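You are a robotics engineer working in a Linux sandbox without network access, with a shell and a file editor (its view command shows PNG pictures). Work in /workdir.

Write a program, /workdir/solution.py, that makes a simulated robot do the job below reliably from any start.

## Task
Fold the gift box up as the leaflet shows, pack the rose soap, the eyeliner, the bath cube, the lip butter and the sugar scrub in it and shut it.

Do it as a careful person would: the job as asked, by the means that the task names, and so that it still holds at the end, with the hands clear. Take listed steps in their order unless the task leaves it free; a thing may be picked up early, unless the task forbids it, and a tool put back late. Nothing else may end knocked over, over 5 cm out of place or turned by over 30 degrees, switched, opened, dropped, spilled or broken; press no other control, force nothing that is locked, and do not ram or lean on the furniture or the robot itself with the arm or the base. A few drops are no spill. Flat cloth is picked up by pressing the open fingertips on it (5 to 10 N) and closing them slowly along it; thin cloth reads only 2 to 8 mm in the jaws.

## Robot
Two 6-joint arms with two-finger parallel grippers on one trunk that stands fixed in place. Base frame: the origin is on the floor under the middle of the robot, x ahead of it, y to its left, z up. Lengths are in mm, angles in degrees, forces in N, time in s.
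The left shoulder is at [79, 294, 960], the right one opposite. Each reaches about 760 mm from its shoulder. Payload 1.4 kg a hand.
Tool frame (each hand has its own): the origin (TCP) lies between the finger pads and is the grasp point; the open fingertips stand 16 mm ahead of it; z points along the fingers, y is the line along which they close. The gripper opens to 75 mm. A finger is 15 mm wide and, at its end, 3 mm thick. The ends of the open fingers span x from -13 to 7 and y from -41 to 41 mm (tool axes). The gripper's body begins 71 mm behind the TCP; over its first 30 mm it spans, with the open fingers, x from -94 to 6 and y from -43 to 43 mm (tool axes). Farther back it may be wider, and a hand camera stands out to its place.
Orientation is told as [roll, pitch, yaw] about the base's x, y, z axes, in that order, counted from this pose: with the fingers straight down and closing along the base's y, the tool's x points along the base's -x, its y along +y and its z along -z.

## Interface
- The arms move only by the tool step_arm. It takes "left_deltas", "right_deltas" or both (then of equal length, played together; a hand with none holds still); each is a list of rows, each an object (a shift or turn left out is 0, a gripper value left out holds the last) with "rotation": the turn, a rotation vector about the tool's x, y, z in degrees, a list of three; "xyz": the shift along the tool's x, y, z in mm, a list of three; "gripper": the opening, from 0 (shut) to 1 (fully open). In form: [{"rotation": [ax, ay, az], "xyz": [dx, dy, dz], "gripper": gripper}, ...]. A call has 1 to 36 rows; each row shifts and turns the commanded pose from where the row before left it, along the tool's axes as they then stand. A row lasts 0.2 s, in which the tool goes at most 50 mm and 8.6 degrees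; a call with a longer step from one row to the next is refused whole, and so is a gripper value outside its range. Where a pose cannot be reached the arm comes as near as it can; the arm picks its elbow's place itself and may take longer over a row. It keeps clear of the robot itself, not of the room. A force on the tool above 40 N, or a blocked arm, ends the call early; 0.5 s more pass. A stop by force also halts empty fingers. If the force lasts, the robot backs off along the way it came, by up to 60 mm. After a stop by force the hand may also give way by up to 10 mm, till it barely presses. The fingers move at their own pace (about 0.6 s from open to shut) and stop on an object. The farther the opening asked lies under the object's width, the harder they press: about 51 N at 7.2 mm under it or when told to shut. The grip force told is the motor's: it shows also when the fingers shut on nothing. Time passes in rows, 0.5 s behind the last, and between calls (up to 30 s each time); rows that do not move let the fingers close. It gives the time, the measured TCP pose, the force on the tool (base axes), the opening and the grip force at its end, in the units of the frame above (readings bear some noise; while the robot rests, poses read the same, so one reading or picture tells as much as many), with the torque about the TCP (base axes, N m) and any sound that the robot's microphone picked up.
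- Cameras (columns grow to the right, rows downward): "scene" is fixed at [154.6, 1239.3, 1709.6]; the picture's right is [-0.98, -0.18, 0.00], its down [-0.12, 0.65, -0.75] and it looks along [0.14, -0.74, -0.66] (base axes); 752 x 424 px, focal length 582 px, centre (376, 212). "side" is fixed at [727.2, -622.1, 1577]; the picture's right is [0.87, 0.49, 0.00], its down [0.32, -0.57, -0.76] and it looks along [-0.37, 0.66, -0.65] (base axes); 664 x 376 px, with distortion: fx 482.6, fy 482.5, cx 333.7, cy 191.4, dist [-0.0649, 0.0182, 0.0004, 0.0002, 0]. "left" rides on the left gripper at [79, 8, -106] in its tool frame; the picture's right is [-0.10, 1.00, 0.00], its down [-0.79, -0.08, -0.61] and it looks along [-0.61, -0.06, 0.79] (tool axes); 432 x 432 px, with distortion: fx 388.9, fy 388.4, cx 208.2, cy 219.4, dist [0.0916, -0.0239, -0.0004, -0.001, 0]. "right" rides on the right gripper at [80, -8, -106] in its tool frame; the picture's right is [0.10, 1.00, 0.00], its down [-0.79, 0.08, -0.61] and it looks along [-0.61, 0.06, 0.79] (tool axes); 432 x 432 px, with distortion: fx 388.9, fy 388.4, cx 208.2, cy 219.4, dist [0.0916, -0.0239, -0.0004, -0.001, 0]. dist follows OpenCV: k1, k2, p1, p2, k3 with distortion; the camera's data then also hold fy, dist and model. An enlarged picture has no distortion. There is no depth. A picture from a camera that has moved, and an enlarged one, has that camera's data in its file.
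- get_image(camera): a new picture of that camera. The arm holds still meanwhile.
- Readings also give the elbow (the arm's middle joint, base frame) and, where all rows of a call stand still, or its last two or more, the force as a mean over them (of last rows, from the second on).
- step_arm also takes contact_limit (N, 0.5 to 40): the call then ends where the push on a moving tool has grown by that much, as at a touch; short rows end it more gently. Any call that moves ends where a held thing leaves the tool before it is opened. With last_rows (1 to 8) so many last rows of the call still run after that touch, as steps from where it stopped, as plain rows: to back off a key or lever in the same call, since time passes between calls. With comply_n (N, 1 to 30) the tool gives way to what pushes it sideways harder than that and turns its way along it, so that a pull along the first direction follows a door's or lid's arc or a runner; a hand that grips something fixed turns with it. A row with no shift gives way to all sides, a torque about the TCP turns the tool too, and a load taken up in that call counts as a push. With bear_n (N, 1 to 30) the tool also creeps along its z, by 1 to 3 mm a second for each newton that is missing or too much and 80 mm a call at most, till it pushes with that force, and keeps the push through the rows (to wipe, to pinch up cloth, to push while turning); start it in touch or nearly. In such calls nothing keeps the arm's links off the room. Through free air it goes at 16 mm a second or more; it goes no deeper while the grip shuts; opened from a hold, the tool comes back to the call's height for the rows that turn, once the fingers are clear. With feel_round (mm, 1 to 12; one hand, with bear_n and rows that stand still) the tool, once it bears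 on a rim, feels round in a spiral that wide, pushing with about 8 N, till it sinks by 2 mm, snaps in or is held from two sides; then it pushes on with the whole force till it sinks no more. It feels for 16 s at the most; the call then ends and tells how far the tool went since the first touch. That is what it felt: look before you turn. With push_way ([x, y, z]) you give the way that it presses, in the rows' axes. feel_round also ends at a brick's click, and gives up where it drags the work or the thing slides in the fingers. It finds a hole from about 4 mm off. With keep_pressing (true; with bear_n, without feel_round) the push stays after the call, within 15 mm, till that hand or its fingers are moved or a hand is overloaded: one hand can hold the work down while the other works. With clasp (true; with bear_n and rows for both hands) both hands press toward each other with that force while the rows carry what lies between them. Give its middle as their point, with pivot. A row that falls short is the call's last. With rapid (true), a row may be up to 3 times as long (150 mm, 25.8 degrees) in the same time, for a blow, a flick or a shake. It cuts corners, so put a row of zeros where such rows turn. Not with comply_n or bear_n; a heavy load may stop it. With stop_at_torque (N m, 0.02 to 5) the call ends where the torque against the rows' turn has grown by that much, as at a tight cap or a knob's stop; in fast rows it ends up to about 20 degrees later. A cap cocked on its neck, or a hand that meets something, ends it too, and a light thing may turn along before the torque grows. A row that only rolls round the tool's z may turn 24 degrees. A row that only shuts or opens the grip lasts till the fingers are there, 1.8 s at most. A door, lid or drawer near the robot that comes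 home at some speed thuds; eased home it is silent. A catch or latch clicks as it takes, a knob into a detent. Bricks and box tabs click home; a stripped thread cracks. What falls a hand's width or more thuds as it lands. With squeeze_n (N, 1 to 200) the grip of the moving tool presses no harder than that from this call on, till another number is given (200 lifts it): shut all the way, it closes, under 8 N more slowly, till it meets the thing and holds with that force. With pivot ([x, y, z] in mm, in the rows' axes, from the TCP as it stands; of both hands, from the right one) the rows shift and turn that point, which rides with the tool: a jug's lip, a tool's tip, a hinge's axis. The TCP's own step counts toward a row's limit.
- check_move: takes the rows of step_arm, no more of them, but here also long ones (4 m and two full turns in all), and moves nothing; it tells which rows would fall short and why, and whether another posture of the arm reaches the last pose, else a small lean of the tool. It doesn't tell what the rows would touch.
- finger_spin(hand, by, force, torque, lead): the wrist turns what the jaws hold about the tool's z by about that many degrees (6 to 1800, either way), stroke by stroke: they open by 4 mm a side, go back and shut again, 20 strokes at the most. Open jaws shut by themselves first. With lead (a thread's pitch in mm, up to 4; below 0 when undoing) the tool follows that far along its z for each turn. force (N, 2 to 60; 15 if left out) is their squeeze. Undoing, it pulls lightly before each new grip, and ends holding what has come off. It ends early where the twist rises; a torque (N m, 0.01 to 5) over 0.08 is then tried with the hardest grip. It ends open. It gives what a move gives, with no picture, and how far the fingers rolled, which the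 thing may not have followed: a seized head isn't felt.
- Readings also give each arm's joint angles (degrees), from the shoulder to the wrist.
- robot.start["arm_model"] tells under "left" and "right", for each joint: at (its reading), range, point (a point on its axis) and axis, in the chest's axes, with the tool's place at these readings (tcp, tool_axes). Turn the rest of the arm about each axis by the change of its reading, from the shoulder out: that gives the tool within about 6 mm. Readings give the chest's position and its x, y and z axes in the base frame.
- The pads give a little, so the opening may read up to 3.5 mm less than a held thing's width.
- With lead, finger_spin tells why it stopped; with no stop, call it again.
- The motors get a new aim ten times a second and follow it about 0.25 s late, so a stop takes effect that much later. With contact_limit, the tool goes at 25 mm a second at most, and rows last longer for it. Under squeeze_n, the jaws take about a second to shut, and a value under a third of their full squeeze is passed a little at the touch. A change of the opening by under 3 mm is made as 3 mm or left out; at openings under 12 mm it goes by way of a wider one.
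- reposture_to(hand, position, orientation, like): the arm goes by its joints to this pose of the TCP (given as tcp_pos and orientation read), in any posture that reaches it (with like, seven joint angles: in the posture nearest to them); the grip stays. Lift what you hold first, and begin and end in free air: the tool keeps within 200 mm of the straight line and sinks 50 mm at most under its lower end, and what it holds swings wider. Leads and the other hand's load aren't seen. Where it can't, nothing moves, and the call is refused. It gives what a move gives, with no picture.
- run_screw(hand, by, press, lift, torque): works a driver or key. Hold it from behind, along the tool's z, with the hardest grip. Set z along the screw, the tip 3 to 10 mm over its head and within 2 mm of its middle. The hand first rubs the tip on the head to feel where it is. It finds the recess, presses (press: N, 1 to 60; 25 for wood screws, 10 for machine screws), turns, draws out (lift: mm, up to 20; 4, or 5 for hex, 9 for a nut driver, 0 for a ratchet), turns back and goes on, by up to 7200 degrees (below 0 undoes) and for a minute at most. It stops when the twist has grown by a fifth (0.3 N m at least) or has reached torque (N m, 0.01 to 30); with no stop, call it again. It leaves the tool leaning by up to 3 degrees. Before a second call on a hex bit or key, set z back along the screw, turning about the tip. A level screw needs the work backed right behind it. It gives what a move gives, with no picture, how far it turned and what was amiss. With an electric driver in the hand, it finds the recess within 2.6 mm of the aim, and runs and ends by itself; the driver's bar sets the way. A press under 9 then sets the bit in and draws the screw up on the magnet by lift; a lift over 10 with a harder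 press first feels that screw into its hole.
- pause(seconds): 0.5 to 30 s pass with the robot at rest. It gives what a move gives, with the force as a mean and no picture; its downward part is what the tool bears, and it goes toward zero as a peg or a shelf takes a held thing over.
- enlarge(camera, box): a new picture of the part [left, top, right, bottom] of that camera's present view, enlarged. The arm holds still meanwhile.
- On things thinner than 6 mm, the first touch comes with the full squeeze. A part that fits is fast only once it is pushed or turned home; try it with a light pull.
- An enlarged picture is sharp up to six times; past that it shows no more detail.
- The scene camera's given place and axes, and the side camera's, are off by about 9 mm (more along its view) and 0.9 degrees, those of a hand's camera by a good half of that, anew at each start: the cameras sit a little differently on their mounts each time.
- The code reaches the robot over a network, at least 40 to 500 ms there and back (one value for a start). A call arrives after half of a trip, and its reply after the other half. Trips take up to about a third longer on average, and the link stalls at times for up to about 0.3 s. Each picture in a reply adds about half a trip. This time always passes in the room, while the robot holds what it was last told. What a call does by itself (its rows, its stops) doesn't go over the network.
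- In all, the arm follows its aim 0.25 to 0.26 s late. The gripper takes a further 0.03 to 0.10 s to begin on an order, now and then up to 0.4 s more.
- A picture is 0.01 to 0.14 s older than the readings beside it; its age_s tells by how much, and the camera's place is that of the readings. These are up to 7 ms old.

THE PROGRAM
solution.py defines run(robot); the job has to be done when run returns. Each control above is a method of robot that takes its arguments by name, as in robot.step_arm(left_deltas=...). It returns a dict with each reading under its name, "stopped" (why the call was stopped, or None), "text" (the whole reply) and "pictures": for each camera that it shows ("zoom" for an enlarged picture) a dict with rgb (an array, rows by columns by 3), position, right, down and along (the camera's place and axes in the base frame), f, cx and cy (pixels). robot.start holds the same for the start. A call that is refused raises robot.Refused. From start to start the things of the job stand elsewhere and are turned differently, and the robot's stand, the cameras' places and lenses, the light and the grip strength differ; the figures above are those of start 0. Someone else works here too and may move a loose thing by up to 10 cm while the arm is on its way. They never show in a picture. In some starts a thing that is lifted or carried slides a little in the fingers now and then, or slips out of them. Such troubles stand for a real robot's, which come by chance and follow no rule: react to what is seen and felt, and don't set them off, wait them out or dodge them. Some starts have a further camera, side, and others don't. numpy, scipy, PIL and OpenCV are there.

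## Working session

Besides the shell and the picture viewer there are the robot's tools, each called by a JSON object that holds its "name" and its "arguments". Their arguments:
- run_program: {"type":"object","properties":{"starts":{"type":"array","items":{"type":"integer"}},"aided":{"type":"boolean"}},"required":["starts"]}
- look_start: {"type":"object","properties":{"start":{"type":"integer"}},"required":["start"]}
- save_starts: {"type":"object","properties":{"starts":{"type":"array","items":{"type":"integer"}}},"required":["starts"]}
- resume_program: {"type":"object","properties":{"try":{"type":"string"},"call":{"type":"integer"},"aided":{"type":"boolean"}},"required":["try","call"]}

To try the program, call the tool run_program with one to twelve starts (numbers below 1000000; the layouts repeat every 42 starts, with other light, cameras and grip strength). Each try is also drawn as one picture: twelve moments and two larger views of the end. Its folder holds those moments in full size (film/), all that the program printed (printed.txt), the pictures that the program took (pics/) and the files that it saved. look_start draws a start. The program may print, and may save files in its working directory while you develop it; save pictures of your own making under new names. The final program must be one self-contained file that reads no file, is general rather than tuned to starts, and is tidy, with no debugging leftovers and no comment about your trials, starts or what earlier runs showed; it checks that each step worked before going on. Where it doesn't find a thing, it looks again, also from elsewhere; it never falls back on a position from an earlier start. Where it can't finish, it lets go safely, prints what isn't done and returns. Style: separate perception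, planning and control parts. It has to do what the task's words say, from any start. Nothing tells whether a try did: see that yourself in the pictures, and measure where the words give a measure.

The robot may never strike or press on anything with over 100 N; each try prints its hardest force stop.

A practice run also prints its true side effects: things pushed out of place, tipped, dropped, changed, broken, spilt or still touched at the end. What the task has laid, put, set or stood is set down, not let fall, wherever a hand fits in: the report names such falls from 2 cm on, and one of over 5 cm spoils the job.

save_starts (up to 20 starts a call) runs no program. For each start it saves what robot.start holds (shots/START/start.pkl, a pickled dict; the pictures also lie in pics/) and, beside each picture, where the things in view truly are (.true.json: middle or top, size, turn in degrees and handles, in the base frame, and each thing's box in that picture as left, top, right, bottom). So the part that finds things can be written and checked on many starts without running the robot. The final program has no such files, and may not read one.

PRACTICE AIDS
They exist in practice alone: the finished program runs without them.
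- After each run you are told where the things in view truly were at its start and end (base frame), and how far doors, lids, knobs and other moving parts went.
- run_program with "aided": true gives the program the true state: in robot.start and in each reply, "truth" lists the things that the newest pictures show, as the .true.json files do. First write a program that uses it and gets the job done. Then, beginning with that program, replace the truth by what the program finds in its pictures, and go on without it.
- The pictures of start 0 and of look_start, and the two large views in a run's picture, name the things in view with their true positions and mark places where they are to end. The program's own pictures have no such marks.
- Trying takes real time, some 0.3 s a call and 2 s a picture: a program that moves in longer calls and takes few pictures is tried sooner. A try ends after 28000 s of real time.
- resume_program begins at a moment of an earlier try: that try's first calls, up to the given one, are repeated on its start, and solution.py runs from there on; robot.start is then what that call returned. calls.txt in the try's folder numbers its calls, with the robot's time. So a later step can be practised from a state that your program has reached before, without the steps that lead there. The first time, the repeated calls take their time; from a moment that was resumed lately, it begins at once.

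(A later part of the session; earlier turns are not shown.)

{"name": "run_program", "arguments": {"starts": [60,62,63,64,66,67,69,70,71,72,73,74], "aided": true}}

```text
start 60: the program ran to its end; ended at 1809 s after 906 calls; force stops 1, the hardest at 42 N; side effects: none; picture: runs/057_start60/film.png
truly, at the start (base frame, mm): gift box middle [385.0, 137.0, 741.0], turned 7.0 degrees; rose soap middle [220.0, -183.0, 750.0], turned 49.0 degrees; gift box inside top [385.0, 138.0, 743.0], turned 7.0 degrees; eyeliner middle [393.0, -234.0, 749.0], turned 74.0 degrees; bath cube middle [443.0, -151.0, 750.0], turned 73.0 degrees; lip butter middle [270.0, -300.0, 749.0], turned -22.0 degrees; sugar scrub middle [377.0, -125.0, 750.0], turned -86.0 degrees; gift box left front ear middle [292.0, 11.0, 741.0], turned to -0.0 degrees (shut 90.0, open 0.0); gift box left side middle [278.0, 123.0, 741.0], turned to -0.0 degrees (shut 90.0, open 0.0); gift box front wall middle [399.0, 24.0, 741.0], turned to -0.0 degrees (shut 90.0, open 0.0); gift box wall top middle [403.0, -5.0, 741.0], turned to -0.0 degrees (shut 90.0, open 0.0); gift box inner wall middle [407.0, -34.0, 741.0], turned to -0.0 degrees (shut 90.0, open 0.0); gift box left back ear middle [264.0, 235.0, 741.0], turned to 0.0 degrees (shut 90.0, open 0.0); gift box right front ear middle [506.0, 39.0, 741.0], turned to -0.0 degrees (shut 90.0, open 0.0); gift box back wall middle [371.0, 249.0, 741.0], turned to -0.0 degrees (shut 90.0, open 0.0); gift box right side middle [492.0, 151.0, 741.0], turned to -0.0 degrees (shut 90.0, open 0.0)
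truly, at the end (base frame, mm): gift box middle [382.0, 85.0, 741.0], turned 12.0 degrees; rose soap middle [345.0, 116.0, 753.0], turned -168.0 degrees; gift box inside top [381.0, 86.0, 743.0], turned 12.0 degrees; eyeliner middle [393.0, 37.0, 752.0], turned 11.0 degrees; bath cube middle [409.0, 131.0, 753.0], turned 101.0 degrees; lip butter middle [352.0, 69.0, 753.0], turned -26.0 degrees; sugar scrub middle [409.0, 83.0, 753.0], turned -76.0 degrees
truly, parts that move: gift box left front ear turns from 90 (shut) to 0 (open) degrees: -0 at the start, -11.3 to 152.1 on the way, 89.6 at the end; gift box left side turns from 90 (shut) to 0 (open) degrees: -0 at the start, -0 to 141.6 on the way, 89.6 at the end; gift box front wall turns from 90 (shut) to 0 (open) degrees: -0 at the start, -0.1 to 90.6 on the way, 89.6 at the end; gift box wall top turns from 90 (shut) to 0 (open) degrees: -0 at the start, -0 to 81.9 on the way, 80 at the end; gift box inner wall turns from 90 (shut) to 0 (open) degrees: -0 at the start, -0.3 to 123.8 on the way, 99.1 at the end; gift box left back ear turns from 90 (shut) to 0 (open) degrees: 0 at the start, -11.5 to 148.4 on the way, 89.5 at the end; gift box right front ear turns from 90 (shut) to 0 (open) degrees: -0 at the start, -25.5 to 151.3 on the way, 89.6 at the end; gift box back wall turns from 90 (shut) to 0 (open) degrees: -0 at the start, -3.1 to 90.5 on the way, 87.7 at the end

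start 62: the program ran to its end; ended at 1228 s after 612 calls; force stops 0; side effects: none; picture: runs/057_start62/film.png
truly, at the start (base frame, mm): gift box middle [373.0, 31.0, 741.0], turned 2.0 degrees; rose soap middle [357.0, -285.0, 750.0], turned -112.0 degrees; gift box inside top [373.0, 33.0, 743.0], turned 2.0 degrees; eyeliner middle [476.0, -300.0, 749.0], turned 162.0 degrees; bath cube middle [593.0, -120.0, 750.0], turned 39.0 degrees; lip butter middle [491.0, -216.0, 749.0], turned 22.0 degrees; sugar scrub middle [563.0, 23.0, 750.0], turned 85.0 degrees; gift box left side middle [265.0, 28.0, 741.0], turned to -0.0 degrees (shut 90.0, open 0.0); gift box inner wall middle [378.0, -141.0, 741.0], turned to -0.0 degrees (shut 90.0, open 0.0); gift box left front ear middle [268.0, -84.0, 741.0], turned to -0.0 degrees (shut 90.0, open 0.0); gift box left back ear middle [262.0, 141.0, 741.0], turned to 0.0 degrees (shut 90.0, open 0.0); gift box wall top middle [377.0, -112.0, 741.0], turned to -0.0 degrees (shut 90.0, open 0.0); gift box front wall middle [376.0, -82.0, 741.0], turned to -0.0 degrees (shut 90.0, open 0.0); gift box back wall middle [370.0, 145.0, 741.0], turned to -0.0 degrees (shut 90.0, open 0.0); gift box right side middle [481.0, 35.0, 741.0], turned to -0.0 degrees (shut 90.0, open 0.0); gift box left lid wing middle [269.0, 253.0, 741.0], turned to 0.0 degrees (shut 90.0, open 0.0)
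truly, at the end (base frame, mm): gift box middle [372.0, 83.0, 741.0], turned 8.0 degrees; rose soap middle [339.0, 116.0, 753.0], turned -172.0 degrees; gift box inside top [372.0, 85.0, 743.0], turned 8.0 degrees; eyeliner middle [381.0, 35.0, 752.0], turned -172.0 degrees; sugar scrub middle [403.0, 73.0, 753.0], turned 153.0 degrees
truly, parts that move: gift box left side turns from 90 (shut) to 0 (open) degrees: -0 at the start, -0 to 140 on the way, 90.1 at the end; gift box inner wall turns from 90 (shut) to 0 (open) degrees: -0 at the start, -0.3 to 122.2 on the way, 98.4 at the end; gift box left front ear turns from 90 (shut) to 0 (open) degrees: -0 at the start, -8.8 to 159.1 on the way, 89.6 at the end; gift box left back ear turns from 90 (shut) to 0 (open) degrees: 0 at the start, -8.8 to 154.7 on the way, 89.5 at the end; gift box wall top turns from 90 (shut) to 0 (open) degrees: -0 at the start, -0 to 90.4 on the way, 80.8 at the end; gift box front wall turns from 90 (shut) to 0 (open) degrees: -0 at the start, -0.9 to 90.5 on the way, 89.5 at the end; gift box back wall turns from 90 (shut) to 0 (open) degrees: -0 at the start, -0.4 to 87.7 on the way, 87.7 at the end; gift box right side turns from 90 (shut) to 0 (open) degrees: -0 at the start, -0 to 149.1 on the way, 88.6 at the end

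start 63: the program ran to its end; ended at 1607 s after 716 calls; force stops 0; side effects: none; picture: runs/057_start63/film.png
truly, at the start (base frame, mm): gift box middle [308.0, 178.0, 741.0], turned 5.0 degrees; rose soap middle [243.0, -198.0, 750.0], turned 103.0 degrees; gift box inside top [308.0, 179.0, 743.0], turned 5.0 degrees; eyeliner middle [475.0, -122.0, 749.0], turned 175.0 degrees; bath cube middle [434.0, -67.0, 750.0], turned -98.0 degrees; lip butter middle [271.0, -96.0, 749.0], turned 163.0 degrees; sugar scrub middle [365.0, -156.0, 750.0], turned 91.0 degrees; gift box right side middle [416.0, 186.0, 741.0], turned to -0.0 degrees (shut 90.0, open 0.0); gift box front wall middle [317.0, 65.0, 741.0], turned to -0.0 degrees (shut 90.0, open 0.0); gift box right front ear middle [425.0, 74.0, 741.0], turned to -0.0 degrees (shut 90.0, open 0.0); gift box inner wall middle [322.0, 5.0, 741.0], turned to -0.0 degrees (shut 90.0, open 0.0); gift box back wall middle [299.0, 290.0, 741.0], turned to -0.0 degrees (shut 90.0, open 0.0); gift box wall top middle [320.0, 35.0, 741.0], turned to -0.0 degrees (shut 90.0, open 0.0); gift box right back ear middle [407.0, 298.0, 741.0], turned to 0.0 degrees (shut 90.0, open 0.0); gift box left side middle [201.0, 169.0, 741.0], turned to -0.0 degrees (shut 90.0, open 0.0); gift box left front ear middle [210.0, 57.0, 741.0], turned to -0.0 degrees (shut 90.0, open 0.0)
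truly, at the end (base frame, mm): gift box middle [380.0, 91.0, 741.0], turned 10.0 degrees; rose soap middle [344.0, 121.0, 753.0], turned -170.0 degrees; gift box inside top [380.0, 93.0, 743.0], turned 10.0 degrees; eyeliner middle [387.0, 42.0, 752.0], turned -170.0 degrees; bath cube middle [406.0, 136.0, 753.0], turned -80.0 degrees; lip butter middle [351.0, 79.0, 753.0], turned 173.0 degrees; sugar scrub middle [409.0, 91.0, 753.0], turned 72.0 degrees
truly, parts that move: gift box right side turns from 90 (shut) to 0 (open) degrees: -0 at the start, -0 to 148.7 on the way, 89.6 at the end; gift box front wall turns from 90 (shut) to 0 (open) degrees: -0 at the start, -1 to 90.5 on the way, 89.5 at the end; gift box right front ear turns from 90 (shut) to 0 (open) degrees: -0 at the start, -28.8 to 151.9 on the way, 89.6 at the end; gift box inner wall turns from 90 (shut) to 0 (open) degrees: -0 at the start, -0 to 122.4 on the way, 98.4 at the end; gift box back wall turns from 90 (shut) to 0 (open) degrees: -0 at the start, -0.6 to 90.5 on the way, 87.9 at the end; gift box wall top turns from 90 (shut) to 0 (open) degrees: -0 at the start, -0 to 82.6 on the way, 80.7 at the end; gift box right back ear turns from 90 (shut) to 0 (open) degrees: 0 at the start, -29.2 to 142.6 on the way, 84.5 at the end; gift box left side turns from 90 (shut) to 0 (open) degrees: -0 at the start, -0 to 141 on the way, 89.6 at the end

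start 64: the program ran to its end; ended at 1497 s after 779 calls; force stops 0; side effects: none; picture: runs/057_start64/film.png
truly, at the start (base frame, mm): gift box middle [344.0, 311.0, 741.0], turned -27.0 degrees; rose soap middle [300.0, 55.0, 750.0], turned -74.0 degrees; gift box inside top [345.0, 313.0, 743.0], turned -27.0 degrees; eyeliner middle [303.0, -139.0, 749.0], turned 138.0 degrees; bath cube middle [521.0, -54.0, 750.0], turned 69.0 degrees; lip butter middle [469.0, 92.0, 749.0], turned 81.0 degrees; sugar scrub middle [441.0, -133.0, 750.0], turned 111.0 degrees; gift box front wall middle [293.0, 210.0, 741.0], turned to -0.0 degrees (shut 90.0, open 0.0); gift box wall top middle [279.0, 184.0, 741.0], turned to -0.0 degrees (shut 90.0, open 0.0); gift box inner wall middle [265.0, 158.0, 741.0], turned to -0.0 degrees (shut 90.0, open 0.0); gift box right front ear middle [389.0, 162.0, 741.0], turned to -0.0 degrees (shut 90.0, open 0.0); gift box left front ear middle [197.0, 261.0, 741.0], turned to -0.0 degrees (shut 90.0, open 0.0); gift box right side middle [441.0, 262.0, 741.0], turned to -0.0 degrees (shut 90.0, open 0.0); gift box left side middle [248.0, 361.0, 741.0], turned to -0.0 degrees (shut 90.0, open 0.0); gift box back wall middle [396.0, 412.0, 741.0], turned to -0.0 degrees (shut 90.0, open 0.0); gift box right back ear middle [492.0, 362.0, 741.0], turned to 0.0 degrees (shut 90.0, open 0.0)
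truly, at the end (base frame, mm): gift box middle [366.0, 80.0, 741.0], turned 9.0 degrees; rose soap middle [326.0, 110.0, 753.0], turned -171.0 degrees; gift box inside top [366.0, 81.0, 743.0], turned 9.0 degrees; eyeliner middle [368.0, 31.0, 752.0], turned -171.0 degrees; bath cube middle [391.0, 123.0, 753.0], turned 9.0 degrees; lip butter middle [338.0, 66.0, 753.0], turned 90.0 degrees; sugar scrub middle [395.0, 76.0, 753.0], turned 105.0 degrees
truly, parts that move: gift box front wall turns from 90 (shut) to 0 (open) degrees: -0 at the start, -0.1 to 90.6 on the way, 89.5 at the end; gift box wall top turns from 90 (shut) to 0 (open) degrees: -0 at the start, -0 to 90 on the way, 81.4 at the end; gift box inner wall turns from 90 (shut) to 0 (open) degrees: -0 at the start, -0 to 123.9 on the way, 97.7 at the end; gift box right front ear turns from 90 (shut) to 0 (open) degrees: -0 at the start, -25.7 to 151.7 on the way, 89.6 at the end; gift box left front ear turns from 90 (shut) to 0 (open) degrees: -0 at the start, -11.7 to 150.4 on the way, 89.6 at the end; gift box right side turns from 90 (shut) to 0 (open) degrees: -0 at the start, -0 to 147.4 on the way, 89.6 at the end; gift box left side turns from 90 (shut) to 0 (open) degrees: -0 at the start, -0 to 141.8 on the way, 89.6 at the end; gift box back wall turns from 90 (shut) to 0 (open) degrees: -0 at the start, -0.9 to 87.8 on the way, 87.8 at the end

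start 66: the program ran to its end; ended at 1407 s after 683 calls; force stops 0; side effects: none; picture: runs/057_start66/film.png
truly, at the start (base frame, mm): gift box middle [404.0, 108.0, 741.0], turned -19.0 degrees; rose soap middle [377.0, -174.0, 750.0], turned -158.0 degrees; gift box inside top [404.0, 109.0, 743.0], turned -19.0 degrees; eyeliner middle [578.0, -84.0, 749.0], turned -73.0 degrees; bath cube middle [549.0, -167.0, 750.0], turned 157.0 degrees; lip butter middle [272.0, -195.0, 749.0], turned 139.0 degrees; sugar scrub middle [469.0, -160.0, 750.0], turned 87.0 degrees; gift box left front ear middle [266.0, 35.0, 741.0], turned to -0.0 degrees (shut 90.0, open 0.0); gift box left side middle [301.0, 142.0, 741.0], turned to -0.0 degrees (shut 90.0, open 0.0); gift box front wall middle [368.0, 0.0, 741.0], turned to -0.0 degrees (shut 90.0, open 0.0); gift box wall top middle [358.0, -28.0, 741.0], turned to -0.0 degrees (shut 90.0, open 0.0); gift box inner wall middle [349.0, -56.0, 741.0], turned to -0.0 degrees (shut 90.0, open 0.0); gift box right front ear middle [471.0, -33.0, 741.0], turned to -0.0 degrees (shut 90.0, open 0.0); gift box left back ear middle [337.0, 249.0, 741.0], turned to 0.0 degrees (shut 90.0, open 0.0); gift box right side middle [506.0, 73.0, 741.0], turned to -0.0 degrees (shut 90.0, open 0.0); gift box back wall middle [440.0, 215.0, 741.0], turned to -0.0 degrees (shut 90.0, open 0.0)
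truly, at the end (base frame, mm): gift box middle [385.0, 88.0, 741.0], turned 10.0 degrees; rose soap middle [337.0, 118.0, 753.0], turned 174.0 degrees; gift box inside top [384.0, 90.0, 743.0], turned 10.0 degrees; eyeliner middle [578.0, -84.0, 749.0], turned -73.0 degrees; bath cube middle [549.0, -167.0, 750.0], turned 157.0 degrees; lip butter middle [272.0, -195.0, 749.0], turned 139.0 degrees; sugar scrub middle [469.0, -160.0, 750.0], turned 87.0 degrees; gift box lid flap middle [347.0, 309.0, 920.0], turned to 63.9 degrees (shut 90.0, open 0.0); gift box right front ear middle [451.0, 15.0, 769.0], turned to 89.9 degrees (shut 90.0, open 0.0); gift box left lid wing middle [281.0, 239.0, 854.0], turned to 92.4 degrees (shut 90.0, open 0.0); gift box wall top middle [399.0, 6.0, 795.0], turned to 80.8 degrees (shut 90.0, open 0.0); gift box front wall middle [399.0, 3.0, 768.0], turned to 89.5 degrees (shut 90.0, open 0.0); gift box inner wall middle [398.0, 10.0, 769.0], turned to 98.3 degrees (shut 90.0, open 0.0); gift box lid middle [354.0, 266.0, 838.0], turned to 9.4 degrees (shut 90.0, open 0.0); gift box left front ear middle [347.0, -3.0, 769.0], turned to 89.6 degrees (shut 90.0, open 0.0); gift box right side middle [466.0, 102.0, 768.0], turned to 88.6 degrees (shut 90.0, open 0.0)
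truly, parts that move: gift box left front ear turns from 90 (shut) to 0 (open) degrees: -0 at the start, -7.1 to 164.1 on the way, 89.6 at the end; gift box left side turns from 90 (shut) to 0 (open) degrees: -0 at the start, -0 to 139.6 on the way, 88.9 at the end; gift box front wall turns from 90 (shut) to 0 (open) degrees: -0 at the start, -0.1 to 90.9 on the way, 89.5 at the end; gift box wall top turns from 90 (shut) to 0 (open) degrees: -0 at the start, -0 to 82.7 on the way, 80.8 at the end; gift box inner wall turns from 90 (shut) to 0 (open) degrees: -0 at the start, -0 to 123 on the way, 98.3 at the end; gift box right front ear turns from 90 (shut) to 0 (open) degrees: -0 at the start, -13.7 to 144.3 on the way, 89.9 at the end; gift box left back ear turns from 90 (shut) to 0 (open) degrees: 0 at the start, -7.3 to 153.6 on the way, 86.5 at the end; gift box right side turns from 90 (shut) to 0 (open) degrees: -0 at the start, -0 to 142.8 on the way, 88.6 at the end

start 67: the program ran to its end; ended at 1665 s after 715 calls; force stops 1, the hardest at 44 N; side effects: none; picture: runs/057_start67/film.png
truly, at the start (base frame, mm): gift box middle [401.0, 240.0, 741.0], turned 8.0 degrees; rose soap middle [475.0, -130.0, 750.0], turned -96.0 degrees; gift box inside top [400.0, 241.0, 743.0], turned 8.0 degrees; eyeliner middle [336.0, -89.0, 749.0], turned -113.0 degrees; bath cube middle [533.0, 3.0, 750.0], turned 110.0 degrees; lip butter middle [653.0, -27.0, 749.0], turned 146.0 degrees; sugar scrub middle [591.0, -150.0, 750.0], turned 171.0 degrees; gift box left front ear middle [309.0, 114.0, 741.0], turned to -0.0 degrees (shut 90.0, open 0.0); gift box left side middle [293.0, 225.0, 741.0], turned to -0.0 degrees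 (shut 90.0, open 0.0); gift box front wall middle [416.0, 128.0, 741.0], turned to -0.0 degrees (shut 90.0, open 0.0); gift box wall top middle [420.0, 98.0, 741.0], turned to -0.0 degrees (shut 90.0, open 0.0); gift box inner wall middle [424.0, 69.0, 741.0], turned to -0.0 degrees (shut 90.0, open 0.0); gift box left back ear middle [278.0, 337.0, 741.0], turned to 0.0 degrees (shut 90.0, open 0.0); gift box back wall middle [385.0, 352.0, 741.0], turned to -0.0 degrees (shut 90.0, open 0.0); gift box right front ear middle [523.0, 143.0, 741.0], turned to -0.0 degrees (shut 90.0, open 0.0); gift box right side middle [508.0, 255.0, 741.0], turned to -0.0 degrees (shut 90.0, open 0.0)
truly, at the end (base frame, mm): gift box middle [383.0, 94.0, 741.0], turned 11.0 degrees; gift box inside top [382.0, 95.0, 743.0], turned 11.0 degrees; eyeliner middle [396.0, 49.0, 752.0], turned -170.0 degrees; bath cube middle [410.0, 136.0, 753.0], turned 100.0 degrees; lip butter middle [353.0, 87.0, 753.0], turned -95.0 degrees; sugar scrub middle [413.0, 90.0, 753.0], turned -121.0 degrees
truly, parts that move: gift box left front ear turns from 90 (shut) to 0 (open) degrees: -0 at the start, -6.8 to 152.1 on the way, 89.6 at the end; gift box left side turns from 90 (shut) to 0 (open) degrees: -0 at the start, -0 to 139.5 on the way, 89.6 at the end; gift box front wall turns from 90 (shut) to 0 (open) degrees: -0 at the start, -0.1 to 90.6 on the way, 89.6 at the end; gift box wall top turns from 90 (shut) to 0 (open) degrees: -0 at the start, -0 to 80.2 on the way, 78.3 at the end; gift box inner wall turns from 90 (shut) to 0 (open) degrees: -0 at the start, -0.1 to 124.4 on the way, 100.7 at the end; gift box left back ear turns from 90 (shut) to 0 (open) degrees: 0 at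 the start, -7 to 151.2 on the way, 89.5 at the end; gift box back wall turns from 90 (shut) to 0 (open) degrees: -0 at the start, -0.4 to 90.5 on the way, 87.6 at the end; gift box right front ear turns from 90 (shut) to 0 (open) degrees: -0 at the start, -20.2 to 153.9 on the way, 89.6 at the end

start 69: the program ran to its end; ended at 1467 s after 715 calls; force stops 0; side effects: none; picture: runs/057_start69/film.png
truly, at the start (base frame, mm): gift box middle [413.0, 115.0, 741.0], turned 31.0 degrees; rose soap middle [283.0, -162.0, 750.0], turned -2.0 degrees; gift box inside top [412.0, 117.0, 743.0], turned 31.0 degrees; eyeliner middle [478.0, -257.0, 749.0], turned -53.0 degrees; bath cube middle [445.0, -125.0, 750.0], turned 0.0 degrees; lip butter middle [261.0, -50.0, 749.0], turned -67.0 degrees; sugar scrub middle [592.0, -227.0, 750.0], turned -70.0 degrees; gift box left side middle [321.0, 59.0, 741.0], turned to -0.0 degrees (shut 90.0, open 0.0); gift box left back ear middle [263.0, 155.0, 741.0], turned to 0.0 degrees (shut 90.0, open 0.0); gift box left front ear middle [380.0, -37.0, 741.0], turned to -0.0 degrees (shut 90.0, open 0.0); gift box back wall middle [354.0, 212.0, 741.0], turned to -0.0 degrees (shut 90.0, open 0.0); gift box left lid wing middle [213.0, 256.0, 741.0], turned to 0.0 degrees (shut 90.0, open 0.0); gift box front wall middle [472.0, 19.0, 741.0], turned to -0.0 degrees (shut 90.0, open 0.0); gift box wall top middle [488.0, -7.0, 741.0], turned to -0.0 degrees (shut 90.0, open 0.0); gift box inner wall middle [503.0, -32.0, 741.0], turned to -0.0 degrees (shut 90.0, open 0.0); gift box lid middle [298.0, 304.0, 741.0], turned to -0.0 degrees (shut 90.0, open 0.0)
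truly, at the end (base frame, mm): gift box middle [427.0, -40.0, 741.0], turned 18.0 degrees; rose soap middle [390.0, -14.0, 753.0], turned 18.0 degrees; gift box inside top [427.0, -39.0, 743.0], turned 18.0 degrees; eyeliner middle [443.0, -84.0, 752.0], turned 18.0 degrees; bath cube middle [448.0, 5.0, 753.0], turned 18.0 degrees; lip butter middle [401.0, -59.0, 753.0], turned -80.0 degrees; sugar scrub middle [592.0, -227.0, 750.0], turned -70.0 degrees; gift box lid flap middle [350.0, 197.0, 898.0], turned to 64.5 degrees (shut 90.0, open 0.0); gift box lid middle [368.0, 142.0, 826.0], turned to -0.0 degrees (shut 90.0, open 0.0); gift box right lid wing middle [443.0, 155.0, 844.0], turned to 94.1 degrees (shut 90.0, open 0.0); gift box left lid wing middle [299.0, 108.0, 844.0], turned to 92.7 degrees (shut 90.0, open 0.0); gift box right front ear middle [503.0, -104.0, 769.0], turned to 89.6 degrees (shut 90.0, open 0.0); gift box wall top middle [453.0, -120.0, 795.0], turned to 82.5 degrees (shut 90.0, open 0.0); gift box front wall middle [454.0, -123.0, 768.0], turned to 89.5 degrees (shut 90.0, open 0.0); gift box inner wall middle [452.0, -116.0, 769.0], turned to 96.7 degrees (shut 90.0, open 0.0); gift box left front ear middle [403.0, -136.0, 769.0], turned to 89.6 degrees (shut 90.0, open 0.0)
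truly, parts that move: gift box left side turns from 90 (shut) to 0 (open) degrees: -0 at the start, -0 to 144.8 on the way, 88.9 at the end; gift box left back ear turns from 90 (shut) to 0 (open) degrees: 0 at the start, -19.1 to 150 on the way, 85 at the end; gift box left front ear turns from 90 (shut) to 0 (open) degrees: -0 at the start, -18.8 to 161.8 on the way, 89.6 at the end; gift box back wall turns from 90 (shut) to 0 (open) degrees: -0 at the start, -0.4 to 90.5 on the way, 38.9 at the end; gift box left lid wing turns from 90 (shut) to 0 (open) degrees: 0 at the start, 0 to 157.8 on the way, 92.7 at the end; gift box front wall turns from 90 (shut) to 0 (open) degrees: -0 at the start, -0.1 to 90.5 on the way, 89.5 at the end; gift box wall top turns from 90 (shut) to 0 (open) degrees: -0 at the start, -0 to 84.4 on the way, 82.5 at the end; gift box inner wall turns from 90 (shut) to 0 (open) degrees: -0 at the start, -0.1 to 123.9 on the way, 96.7 at the end

start 70: the program ran to its end; ended at 1220 s after 657 calls; force stops 0; side effects: none; picture: runs/057_start70/film.png
truly, at the start (base frame, mm): gift box middle [392.0, 109.0, 741.0], turned -7.0 degrees; rose soap middle [429.0, -223.0, 750.0], turned -128.0 degrees; gift box inside top [392.0, 110.0, 743.0], turned -7.0 degrees; eyeliner middle [626.0, -139.0, 749.0], turned -136.0 degrees; bath cube middle [538.0, -172.0, 750.0], turned 163.0 degrees; lip butter middle [353.0, -156.0, 749.0], turned 66.0 degrees; sugar scrub middle [634.0, -308.0, 750.0], turned 85.0 degrees; gift box left front ear middle [272.0, 9.0, 741.0], turned to -0.0 degrees (shut 90.0, open 0.0); gift box left side middle [285.0, 121.0, 741.0], turned to -0.0 degrees (shut 90.0, open 0.0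); gift box front wall middle [379.0, -4.0, 741.0], turned to -0.0 degrees (shut 90.0, open 0.0); gift box wall top middle [376.0, -34.0, 741.0], turned to -0.0 degrees (shut 90.0, open 0.0); gift box inner wall middle [372.0, -63.0, 741.0], turned to -0.0 degrees (shut 90.0, open 0.0); gift box left back ear middle [298.0, 233.0, 741.0], turned to 0.0 degrees (shut 90.0, open 0.0); gift box back wall middle [405.0, 221.0, 741.0], turned to -0.0 degrees (shut 90.0, open 0.0); gift box right front ear middle [487.0, -16.0, 741.0], turned to -0.0 degrees (shut 90.0, open 0.0); gift box right side middle [500.0, 96.0, 741.0], turned to -0.0 degrees (shut 90.0, open 0.0)
truly, at the end (base frame, mm): gift box middle [413.0, 48.0, 741.0], turned 0.0 degrees; rose soap middle [385.0, 85.0, 753.0], turned 179.0 degrees; gift box inside top [413.0, 50.0, 743.0], turned 0.0 degrees; eyeliner middle [414.0, 2.0, 752.0], turned 179.0 degrees; bath cube middle [446.0, 85.0, 753.0], turned 179.0 degrees; lip butter middle [383.0, 39.0, 753.0], turned 65.0 degrees; sugar scrub middle [443.0, 39.0, 753.0], turned 149.0 degrees
truly, parts that move: gift box left front ear turns from 90 (shut) to 0 (open) degrees: -0 at the start, -3.8 to 150.1 on the way, 89.6 at the end; gift box left side turns from 90 (shut) to 0 (open) degrees: -0 at the start, -0 to 137.2 on the way, 89.6 at the end; gift box front wall turns from 90 (shut) to 0 (open) degrees: -0 at the start, -0.1 to 90.7 on the way, 89.5 at the end; gift box wall top turns from 90 (shut) to 0 (open) degrees: -0 at the start, -0 to 88.1 on the way, 86.4 at the end; gift box inner wall turns from 90 (shut) to 0 (open) degrees: -0 at the start, -0 to 123.9 on the way, 92.9 at the end; gift box left back ear turns from 90 (shut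) to 0 (open) degrees: 0 at the start, -3.8 to 154.5 on the way, 89.5 at the end; gift box back wall turns from 90 (shut) to 0 (open) degrees: -0 at the start, -0.3 to 90.5 on the way, 38 at the end; gift box right front ear turns from 90 (shut) to 0 (open) degrees: -0 at the start, -14.4 to 153.2 on the way, 89.6 at the end

start 71: the program ran to its end; ended at 1399 s after 694 calls; force stops 0; side effects: none; picture: runs/057_start71/film.png
truly, at the start (base frame, mm): gift box middle [366.0, 305.0, 741.0], turned -12.0 degrees; rose soap middle [277.0, 18.0, 750.0], turned 60.0 degrees; gift box inside top [367.0, 307.0, 743.0], turned -12.0 degrees; eyeliner middle [442.0, -94.0, 749.0], turned 14.0 degrees; bath cube middle [390.0, -14.0, 750.0], turned 81.0 degrees; lip butter middle [267.0, -140.0, 749.0], turned 36.0 degrees; sugar scrub middle [543.0, -161.0, 750.0], turned 157.0 degrees; gift box wall top middle [337.0, 165.0, 741.0], turned to -0.0 degrees (shut 90.0, open 0.0); gift box inner wall middle [331.0, 136.0, 741.0], turned to -0.0 degrees (shut 90.0, open 0.0); gift box front wall middle [343.0, 194.0, 741.0], turned to -0.0 degrees (shut 90.0, open 0.0); gift box left front ear middle [237.0, 217.0, 741.0], turned to -0.0 degrees (shut 90.0, open 0.0); gift box left side middle [261.0, 328.0, 741.0], turned to -0.0 degrees (shut 90.0, open 0.0); gift box right front ear middle [449.0, 173.0, 741.0], turned to -0.0 degrees (shut 90.0, open 0.0); gift box right side middle [472.0, 283.0, 741.0], turned to -0.0 degrees (shut 90.0, open 0.0); gift box back wall middle [390.0, 416.0, 741.0], turned to -0.0 degrees (shut 90.0, open 0.0); gift box left back ear middle [284.0, 438.0, 741.0], turned to 0.0 degrees (shut 90.0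, open 0.0)
truly, at the end (base frame, mm): gift box middle [371.0, 89.0, 741.0], turned 8.0 degrees; rose soap middle [338.0, 117.0, 753.0], turned -146.0 degrees; gift box inside top [371.0, 90.0, 743.0], turned 8.0 degrees; eyeliner middle [377.0, 40.0, 752.0], turned 7.0 degrees; bath cube middle [399.0, 131.0, 753.0], turned 98.0 degrees; sugar scrub middle [400.0, 82.0, 753.0], turned 166.0 degrees
truly, parts that move: gift box wall top turns from 90 (shut) to 0 (open) degrees: -0 at the start, -4 to 88.1 on the way, 86.2 at the end; gift box inner wall turns from 90 (shut) to 0 (open) degrees: -0 at the start, -0 to 127.1 on the way, 93.1 at the end; gift box front wall turns from 90 (shut) to 0 (open) degrees: -0 at the start, -3.1 to 90.7 on the way, 89.5 at the end; gift box left front ear turns from 90 (shut) to 0 (open) degrees: -0 at the start, -10.7 to 151.4 on the way, 89.6 at the end; gift box left side turns from 90 (shut) to 0 (open) degrees: -0 at the start, -0 to 141.3 on the way, 89.6 at the end; gift box right front ear turns from 90 (shut) to 0 (open) degrees: -0 at the start, -10.8 to 152.3 on the way, 89.6 at the end; gift box right side turns from 90 (shut) to 0 (open) degrees: -0 at the start, -0 to 141.4 on the way, 89.6 at the end; gift box back wall turns from 90 (shut) to 0 (open) degrees: -0 at the start, -1 to 90.5 on the way, 88.2 at the end

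start 72: the program ran to its end; ended at 1700 s after 779 calls; force stops 0; side effects: none; picture: runs/057_start72/film.png
truly, at the start (base frame, mm): gift box middle [417.0, 99.0, 741.0], turned 17.0 degrees; rose soap middle [316.0, -127.0, 750.0], turned 3.0 degrees; gift box inside top [417.0, 101.0, 743.0], turned 17.0 degrees; eyeliner middle [484.0, -355.0, 749.0], turned 58.0 degrees; bath cube middle [285.0, -226.0, 750.0], turned -48.0 degrees; lip butter middle [204.0, -273.0, 749.0], turned 162.0 degrees; sugar scrub middle [401.0, -255.0, 750.0], turned 152.0 degrees; gift box left side middle [314.0, 68.0, 741.0], turned to -0.0 degrees (shut 90.0, open 0.0); gift box left front ear middle [346.0, -40.0, 741.0], turned to -0.0 degrees (shut 90.0, open 0.0); gift box left back ear middle [282.0, 176.0, 741.0], turned to 0.0 degrees (shut 90.0, open 0.0); gift box front wall middle [450.0, -10.0, 741.0], turned to -0.0 degrees (shut 90.0, open 0.0); gift box wall top middle [458.0, -38.0, 741.0], turned to -0.0 degrees (shut 90.0, open 0.0); gift box inner wall middle [466.0, -67.0, 741.0], turned to -0.0 degrees (shut 90.0, open 0.0); gift box back wall middle [385.0, 207.0, 741.0], turned to -0.0 degrees (shut 90.0, open 0.0); gift box right side middle [521.0, 130.0, 741.0], turned to -0.0 degrees (shut 90.0, open 0.0); gift box right front ear middle [553.0, 22.0, 741.0], turned to -0.0 degrees (shut 90.0, open 0.0)
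truly, at the end (base frame, mm): gift box middle [443.0, -50.0, 741.0], turned 20.0 degrees; rose soap middle [403.0, -23.0, 753.0], turned 19.0 degrees; gift box inside top [442.0, -49.0, 743.0], turned 20.0 degrees; eyeliner middle [458.0, -94.0, 752.0], turned 19.0 degrees; bath cube middle [463.0, -2.0, 753.0], turned -26.0 degrees; lip butter middle [416.0, -70.0, 753.0], turned 152.0 degrees; sugar scrub middle [472.0, -51.0, 753.0], turned 141.0 degrees
truly, parts that move: gift box left side turns from 90 (shut) to 0 (open) degrees: -0 at the start, -0 to 141.3 on the way, 89.6 at the end; gift box left front ear turns from 90 (shut) to 0 (open) degrees: -0 at the start, -10.6 to 150.2 on the way, 89.6 at the end; gift box left back ear turns from 90 (shut) to 0 (open) degrees: 0 at the start, -10.8 to 153.8 on the way, 89.5 at the end; gift box front wall turns from 90 (shut) to 0 (open) degrees: -0 at the start, -0.8 to 90.6 on the way, 89.5 at the end; gift box wall top turns from 90 (shut) to 0 (open) degrees: -0 at the start, -0 to 83.7 on the way, 82 at the end; gift box inner wall turns from 90 (shut) to 0 (open) degrees: -0 at the start, -0 to 121.6 on the way, 97.2 at the end; gift box back wall turns from 90 (shut) to 0 (open) degrees: -0 at the start, -4.3 to 90.5 on the way, 87.7 at the end; gift box right side turns from 90 (shut) to 0 (open) degrees: -0 at the start, -0 to 147.8 on the way, 89.6 at the end

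start 73: the program ran to its end; ended at 1474 s after 724 calls; force stops 0; side effects: none; picture: runs/057_start73/film.png
truly, at the start (base frame, mm): gift box middle [456.0, 225.0, 741.0], turned 4.0 degrees; rose soap middle [457.0, -154.0, 750.0], turned 98.0 degrees; gift box inside top [456.0, 227.0, 743.0], turned 4.0 degrees; eyeliner middle [276.0, -120.0, 749.0], turned 155.0 degrees; bath cube middle [457.0, -78.0, 750.0], turned -124.0 degrees; lip butter middle [271.0, 81.0, 749.0], turned -19.0 degrees; sugar scrub middle [377.0, -55.0, 750.0], turned -163.0 degrees; gift box left side middle [348.0, 217.0, 741.0], turned to -0.0 degrees (shut 90.0, open 0.0); gift box left front ear middle [356.0, 105.0, 741.0], turned to -0.0 degrees (shut 90.0, open 0.0); gift box left back ear middle [340.0, 330.0, 741.0], turned to 0.0 degrees (shut 90.0, open 0.0); gift box front wall middle [464.0, 112.0, 741.0], turned to -0.0 degrees (shut 90.0, open 0.0); gift box back wall middle [447.0, 338.0, 741.0], turned to -0.0 degrees (shut 90.0, open 0.0); gift box wall top middle [466.0, 83.0, 741.0], turned to -0.0 degrees (shut 90.0, open 0.0); gift box inner wall middle [468.0, 53.0, 741.0], turned to -0.0 degrees (shut 90.0, open 0.0); gift box right side middle [564.0, 233.0, 741.0], turned to -0.0 degrees (shut 90.0, open 0.0); gift box left lid wing middle [342.0, 442.0, 741.0], turned to 0.0 degrees (shut 90.0, open 0.0)
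truly, at the end (base frame, mm): gift box middle [388.0, 87.0, 741.0], turned 10.0 degrees; rose soap middle [354.0, 115.0, 753.0], turned 9.0 degrees; gift box inside top [387.0, 89.0, 743.0], turned 10.0 degrees; eyeliner middle [398.0, 39.0, 752.0], turned 10.0 degrees; bath cube middle [417.0, 128.0, 753.0], turned -170.0 degrees; lip butter middle [360.0, 70.0, 753.0], turned -10.0 degrees; sugar scrub middle [418.0, 81.0, 753.0], turned -157.0 degrees
truly, parts that move: gift box left side turns from 90 (shut) to 0 (open) degrees: -0 at the start, -0 to 137.9 on the way, 89.6 at the end; gift box left front ear turns from 90 (shut) to 0 (open) degrees: -0 at the start, -4.7 to 151 on the way, 89.6 at the end; gift box left back ear turns from 90 (shut) to 0 (open) degrees: 0 at the start, -4.8 to 156.4 on the way, 89.5 at the end; gift box front wall turns from 90 (shut) to 0 (open) degrees: -0 at the start, -0.1 to 91.8 on the way, 89.5 at the end; gift box back wall turns from 90 (shut) to 0 (open) degrees: -0 at the start, -0.6 to 90.5 on the way, 87.6 at the end; gift box wall top turns from 90 (shut) to 0 (open) degrees: -0 at the start, -0 to 85.5 on the way, 83.6 at the end; gift box inner wall turns from 90 (shut) to 0 (open) degrees: -0 at the start, -0.2 to 120.7 on the way, 95.5 at the end; gift box right side turns from 90 (shut) to 0 (open) degrees: -0 at the start, -0 to 144.6 on the way, 88.9 at the end

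start 74: the program ran to its end; ended at 1570 s after 790 calls; force stops 0; side effects: none; picture: runs/057_start74/film.png
truly, at the start (base frame, mm): gift box middle [411.0, 189.0, 741.0], turned -25.0 degrees; rose soap middle [260.0, -108.0, 750.0], turned -77.0 degrees; gift box inside top [411.0, 191.0, 743.0], turned -25.0 degrees; eyeliner middle [354.0, -112.0, 749.0], turned -79.0 degrees; bath cube middle [501.0, -107.0, 750.0], turned -150.0 degrees; lip butter middle [382.0, -221.0, 749.0], turned -15.0 degrees; sugar scrub middle [507.0, -239.0, 750.0], turned -160.0 degrees; gift box left front ear middle [265.0, 134.0, 741.0], turned to -0.0 degrees (shut 90.0, open 0.0); gift box front wall middle [362.0, 87.0, 741.0], turned to -0.0 degrees (shut 90.0, open 0.0); gift box wall top middle [349.0, 60.0, 741.0], turned to -0.0 degrees (shut 90.0, open 0.0); gift box inner wall middle [337.0, 33.0, 741.0], turned to -0.0 degrees (shut 90.0, open 0.0); gift box left side middle [313.0, 236.0, 741.0], turned to -0.0 degrees (shut 90.0, open 0.0); gift box right front ear middle [460.0, 41.0, 741.0], turned to -0.0 degrees (shut 90.0, open 0.0); gift box right side middle [508.0, 143.0, 741.0], turned to -0.0 degrees (shut 90.0, open 0.0); gift box left back ear middle [361.0, 337.0, 741.0], turned to 0.0 degrees (shut 90.0, open 0.0); gift box back wall middle [459.0, 292.0, 741.0], turned to -0.0 degrees (shut 90.0, open 0.0)
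truly, at the end (base frame, mm): gift box middle [410.0, 54.0, 742.0], turned -5.0 degrees; rose soap middle [260.0, -108.0, 750.0], turned -77.0 degrees; gift box inside top [410.0, 55.0, 743.0], turned -5.0 degrees; eyeliner middle [559.0, -208.0, 749.0], turned -80.0 degrees; bath cube middle [501.0, -107.0, 750.0], turned -150.0 degrees; lip butter middle [382.0, -221.0, 749.0], turned -15.0 degrees; sugar scrub middle [507.0, -239.0, 750.0], turned -160.0 degrees; gift box lid flap middle [435.0, 330.0, 851.0], turned to 56.8 degrees (shut 90.0, open 0.0); gift box left lid wing middle [353.0, 260.0, 805.0], turned to 95.4 degrees (shut 90.0, open 0.0); gift box lid middle [429.0, 261.0, 785.0], turned to 32.6 degrees (shut 90.0, open 0.0); gift box right lid wing middle [504.0, 246.0, 805.0], turned to 92.5 degrees (shut 90.0, open 0.0); gift box left back ear middle [365.0, 144.0, 768.0], turned to 84.8 degrees (shut 90.0, open 0.0); gift box back wall middle [420.0, 167.0, 741.0], turned to -0.0 degrees (shut 90.0, open 0.0); gift box right back ear middle [473.0, 142.0, 768.0], turned to 68.6 degrees (shut 90.0, open 0.0); gift box left side middle [329.0, 61.0, 768.0], turned to 89.2 degrees (shut 90.0, open 0.0); gift box right side middle [492.0, 46.0, 768.0], turned to 89.0 degrees (shut 90.0, open 0.0)
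truly, parts that move: gift box left front ear turns from 90 (shut) to 0 (open) degrees: -0 at the start, -6.7 to 153.7 on the way, 89.6 at the end; gift box front wall turns from 90 (shut) to 0 (open) degrees: -0 at the start, -0.1 to 91.3 on the way, 89.5 at the end; gift box wall top turns from 90 (shut) to 0 (open) degrees: -0 at the start, -0 to 89.9 on the way, 87.9 at the end; gift box inner wall turns from 90 (shut) to 0 (open) degrees: -0 at the start, -0 to 122.8 on the way, 91.3 at the end; gift box left side turns from 90 (shut) to 0 (open) degrees: -0 at the start, -0 to 139.5 on the way, 89.2 at the end; gift box right front ear turns from 90 (shut) to 0 (open) degrees: -0 at the start, -16.3 to 147.3 on the way, 89.6 at the end; gift box right side turns from 90 (shut) to 0 (open) degrees: -0 at the start, -0 to 143.7 on the way, 89 at the end; gift box left back ear turns from 90 (shut) to 0 (open) degrees: 0 at the start, -6.9 to 153.2 on the way, 84.8 at the end
```

```bash
cd /workdir; cp -r src tmp/src_run057; for d in runs/057_*; do echo "== $d"; grep -h "TROUBLE\|STOP\|^END\|Not done\|The box is\|Traceback\|thud" $d/log.txt | grep -v "left the tool" | cut -c1-220; done
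```

```text
== runs/057_start60
TROUBLE 65 the rose soap can't be found
TROUBLE 107 the rose soap can't be found
TROUBLE 145 the rose soap can't be found
  STOP 633 stopped in row 15 (left hand): the force on the tool passed its limit at 42 N (the reading []
The box is folded, packed and shut.
END t1809 382,85,12 
== runs/057_start62
The box is folded, packed and shut.
END t1228 372,83,8 
== runs/057_start63
  STOP 599 None ["left hand out of reach, approached as far as the arm can: row 18 (row 18: the arm can't take that pose from this posture; short by 13.0 mm and 3.0 deg"]
The box is folded, packed and shut.
END t1607 380,91,10 
== runs/057_start64
  STOP 663 None ['left hand out of reach, approached as far as the arm can: row 26 (row 26: joint 4 at its end (1 is at the shoulder); short by 10.0 mm and 2.0 degrees)']
The box is folded, packed and shut.
END t1497 366,80,9 
== runs/057_start66
TROUBLE 593 the bath cube doesn't stay in its place
TROUBLE 624 the bath cube doesn't stay in its place
TROUBLE 654 the bath cube doesn't stay in its place
TROUBLE 683 the bath cube doesn't stay in its place
Not done: pack the gifts, shut the lid, draw the hands back. Reason: the bath cube doesn't stay in its place.
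END t1407 385,88,10 fro=90 inn=98 lfe=90 lw=92 lid=9 rfe=90 rs=89 top=81 tuc=64
== runs/057_start67
  STOP 464 stopped in row 15 (left hand): the force on the tool passed its limit at 44 N (the reading []
The box is folded, packed and shut.
END t1664 383,94,11 
== runs/057_start69
TROUBLE 61 the rose soap can't be found
TROUBLE 654 the sugar scrub doesn't stay in its place
TROUBLE 675 the sugar scrub doesn't stay in its place
TROUBLE 695 the sugar scrub doesn't stay in its place
TROUBLE 715 the sugar scrub doesn't stay in its place
Not done: pack the gifts, shut the lid, draw the hands back. Reason: the sugar scrub doesn't stay in its place.
END t1467 427,-40,18 fro=90 inn=97 lfe=90 lw=93 rfe=90 rw=94 top=82 tuc=64
== runs/057_start70
The box is folded, packed and shut.
END t1220 413,48,0 
== runs/057_start71
The box is folded, packed and shut.
END t1399 371,89,8 
== runs/057_start72
TROUBLE 80 the lip butter can't be found
  STOP 722 None ["right hand out of reach, approached as far as the arm can: row 2 (row 2: the arm would meet the robot's body; short by 8.0 mm and 0.0 degrees)"]
The box is folded, packed and shut.
END t1700 443,-50,20 
== runs/057_start73
  STOP 381 None ["right hand out of reach, approached as far as the arm can: row 1 (row 1: the arm can't take that pose from this posture; short by 0.0 mm and 3.0 degre"]
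The box is folded, packed and shut.
END t1474 388,87,10 
== runs/057_start74
TROUBLE 263 the right back ear doesn't stay in
TROUBLE 691 the box can't be made out
TROUBLE 724 the box can't be made out
TROUBLE 757 the box can't be made out
TROUBLE 790 the box can't be made out
Not done: fold the back wall up, pack the gifts, shut the lid, draw the hands back. Reason: the box can't be made out.
END t1570 410,54,-5 lbe=85 ls=89 lw=95 lid=33 rbe=69 rs=89 rw=92 tuc=57
```

```bash
cd /workdir; awk '/MARK pack/{f=1} f' runs/057_start70/log.txt | cut -c1-200
```

```text
MARK pack 627 t1132 wall2066 cpu85 414,50,0 fro=90 inn=93 lbe=86 lfe=90 ls=89 rfe=90 rs=89 top=86 tuc=64
PLAN 627 1s r at [  0 -80  35] z [-0.   0.7 -0.8] x [-1. -0.  0.] c0 | l at [  0 253  79] z [ 0.  -0.7 -0.7] x [-1.  0. -0.] c9
  insist #634 t1146 r [ -2.6 -79.5  36.4] tilt-41.2 F [-2 -2  0] w27.0/27 g0 | 414,50,0 fro=90 inn=93 lfe=90 lw=95 rfe=90 rw=92 top=86 tuc=64
  insist #634 t1146 l [  2.3 204.8 141.5] tilt-46.7 F [ 2  0 -1] w0.0/0 g40 | 414,50,0 fro=90 inn=93 lfe=90 lw=95 rfe=90 rw=92 top=86 tuc=64
  insist #635 t1147 r [ -2.6 -79.5  36.4] tilt-41.2 F [-1  0  0] w27.0/27 g0 | 414,50,0 fro=90 inn=93 lfe=90 lw=95 lid=4 rfe=90 rw=92 top=86 tuc=64
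  insist #635 t1147 l [  2.2 130.9 169.2] tilt46.4 F [3 1 0] w0.0/0 g41 | 414,50,0 fro=90 inn=93 lfe=90 lw=95 lid=4 rfe=90 rw=92 top=86 tuc=64
  insist #636 t1149 r [ -2.6 -79.5  36.4] tilt-41.2 F [-1  0  0] w27.0/27 g0 | 414,50,0 fro=90 inn=93 lfe=90 lw=95 lid=11 rfe=90 rw=92 top=86 tuc=64
  insist #636 t1149 l [  0.2  67.7 152.7] tilt46.7 F [ 0  2 -1] w0.0/0 g41 | 414,50,0 fro=90 inn=93 lfe=90 lw=95 lid=11 rfe=90 rw=92 top=86 tuc=64
  insist #637 t1150 r [ -2.6 -79.5  36.4] tilt-41.2 F [-3 -1  1] w27.0/27 g0 | 414,50,0 fro=90 inn=93 lfe=90 lw=95 lid=36 rfe=90 rw=92 top=86 tuc=64
  insist #637 t1150 l [ -0.7  28.6 135.5] tilt38.0 F [-2  2  0] w0.0/0 g40 | 414,50,0 fro=90 inn=93 lfe=90 lw=95 lid=36 rfe=90 rw=92 top=86 tuc=64
  insist #638 t1152 r [ -2.7 -80.1  35.9] tilt-40.9 F [-2 -2  0] w26.6/27 g0 | 414,50,0 fro=90 inn=93 lfe=90 lw=95 lid=61 rfe=90 rw=92 top=86 tuc=63
  insist #638 t1152 l [ -1.7  -1.3 103.5] tilt25.6 F [-3  5  4] w0.0/0 g40 | 414,50,0 fro=90 inn=93 lfe=90 lw=95 lid=61 rfe=90 rw=92 top=86 tuc=63
  STOP 639 stopped in row 5 (right hand): the held thing left the tool; the commanded pose is now the []
  insist #639 t1154 r [ -1.9 -80.4  37.7] tilt-28.8 F [ 0 -1  0] w19.6/20 g0 | 414,50,0 fro=90 inn=93 lfe=90 lw=95 lid=59 rfe=90 rw=92 top=86 tuc=80
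  insist #639 t1154 l [ -0.8   4.1 108.4] tilt25.6 F [1 1 2] w0.0/0 g40 | 414,50,0 fro=90 inn=93 lfe=90 lw=95 lid=59 rfe=90 rw=92 top=86 tuc=80
  insist #641 t1156 r [ -2.  -83.4  37. ] tilt-15.7 F [-2 -2  0] w15.2/16 g0 | 414,49,0 fro=90 inn=93 lfe=90 lw=95 lid=63 rfe=90 rw=92 top=86 tuc=102
  insist #641 t1156 l [-0.7 -3.7 99.7] tilt25.9 F [1 2 2] w0.0/0 g41 | 414,49,0 fro=90 inn=93 lfe=90 lw=95 lid=63 rfe=90 rw=92 top=86 tuc=102
  insist #642 t1158 r [ -1.1 -83.3  37. ] tilt-15.6 F [-2 -3 -1] w15.2/16 g0 | 414,49,0 fro=90 inn=93 lfe=90 lw=95 lid=72 rfe=90 rw=92 top=86 tuc=103
  insist #642 t1158 l [-0.3 -9.  87.7] tilt24.8 F [-1  4  5] w0.0/0 g40 | 414,49,0 fro=90 inn=93 lfe=90 lw=95 lid=72 rfe=90 rw=92 top=86 tuc=103
  insist #643 t1160 r [ -1.2 -84.2  36.7] tilt-15.4 F [-2 -3  0] w15.2/16 g0 | 414,48,0 fro=90 inn=93 lfe=90 lw=95 lid=83 rfe=90 rw=92 top=86 tuc=101
  insist #643 t1160 l [ -0.5 -10.   74.4] tilt24.1 F [0 4 9] w0.0/0 g40 | 414,48,0 fro=90 inn=93 lfe=90 lw=95 lid=83 rfe=90 rw=92 top=86 tuc=101
  insist #644 t1161 r [ -3.9 -94.2  57.2] tilt-22.8 F [ 3 -3 -4] w31.4/32 g0 | 414,48,0 fro=90 inn=93 lfe=90 lw=95 lid=86 rfe=90 rw=92 top=86 tuc=97
  insist #644 t1161 l [ -0.1 -13.6  68.9] tilt24.5 F [1 4 7] w0.0/0 g41 | 414,48,0 fro=90 inn=93 lfe=90 lw=95 lid=86 rfe=90 rw=92 top=86 tuc=97
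  insist #645 t1163 r [ -0.6 -77.9  81.8] tilt-32.2 F [-1  0  0] w31.8/32 g0 | 413,49,0 fro=90 inn=93 lfe=90 lw=95 lid=92 rfe=90 rw=92 top=86 tuc=88
  insist #645 t1163 l [ -0.7 -15.9  53.7] tilt24.3 F [-1  0  5] w0.0/0 g41 | 413,49,0 fro=90 inn=93 lfe=90 lw=95 lid=92 rfe=90 rw=92 top=86 tuc=88
  insist #648 t1170 l [ -1.6  -7.3 119.3] tilt24.9 F [-1  0 -2] w0.0/0 g41 | 413,48,0 fro=90 inn=93 lfe=90 lw=95 lid=94 rfe=90 rw=92 top=86 tuc=86
  insist #649 t1172 r [  0.1 -94.3 145. ] tilt-32.2 F [-2 -1 -1] w57.0/57 g0 | 413,48,0 fro=90 inn=93 ls=90 lw=95 lid=94 rs=90 rw=92 top=86 tuc=86
  look #653 scene 0.99 [-1.2  0.4 -0.4] 
  look #655 right 0.94 [-1.1 -0.4 -0.4] top+6 inn-5 lw-5 tuc+4
SEEN n2 411,47,0 bac=89 fro=89 inn=88(-5) lbe=86(-3) lfe=88 ls=90 lw=90(-5) lid=93 rbe=83 rfe=88 rs=90 rw=90 top=93(+6) tuc=90(+4)
WRONG None {'top': np.float64(6.41439723104304), 'inner': np.float64(-5.296988992700889)} [-1.1 -0.4 -0.4]
  mark 655
MARK shut 655 t1215 wall2211 cpu87 413,48,0 fro=90 inn=93 lbe=90 lfe=90 ls=90 lw=95 lid=94 top=86 tuc=86
The box is folded, packed and shut.
END t1220 413,48,0 
```

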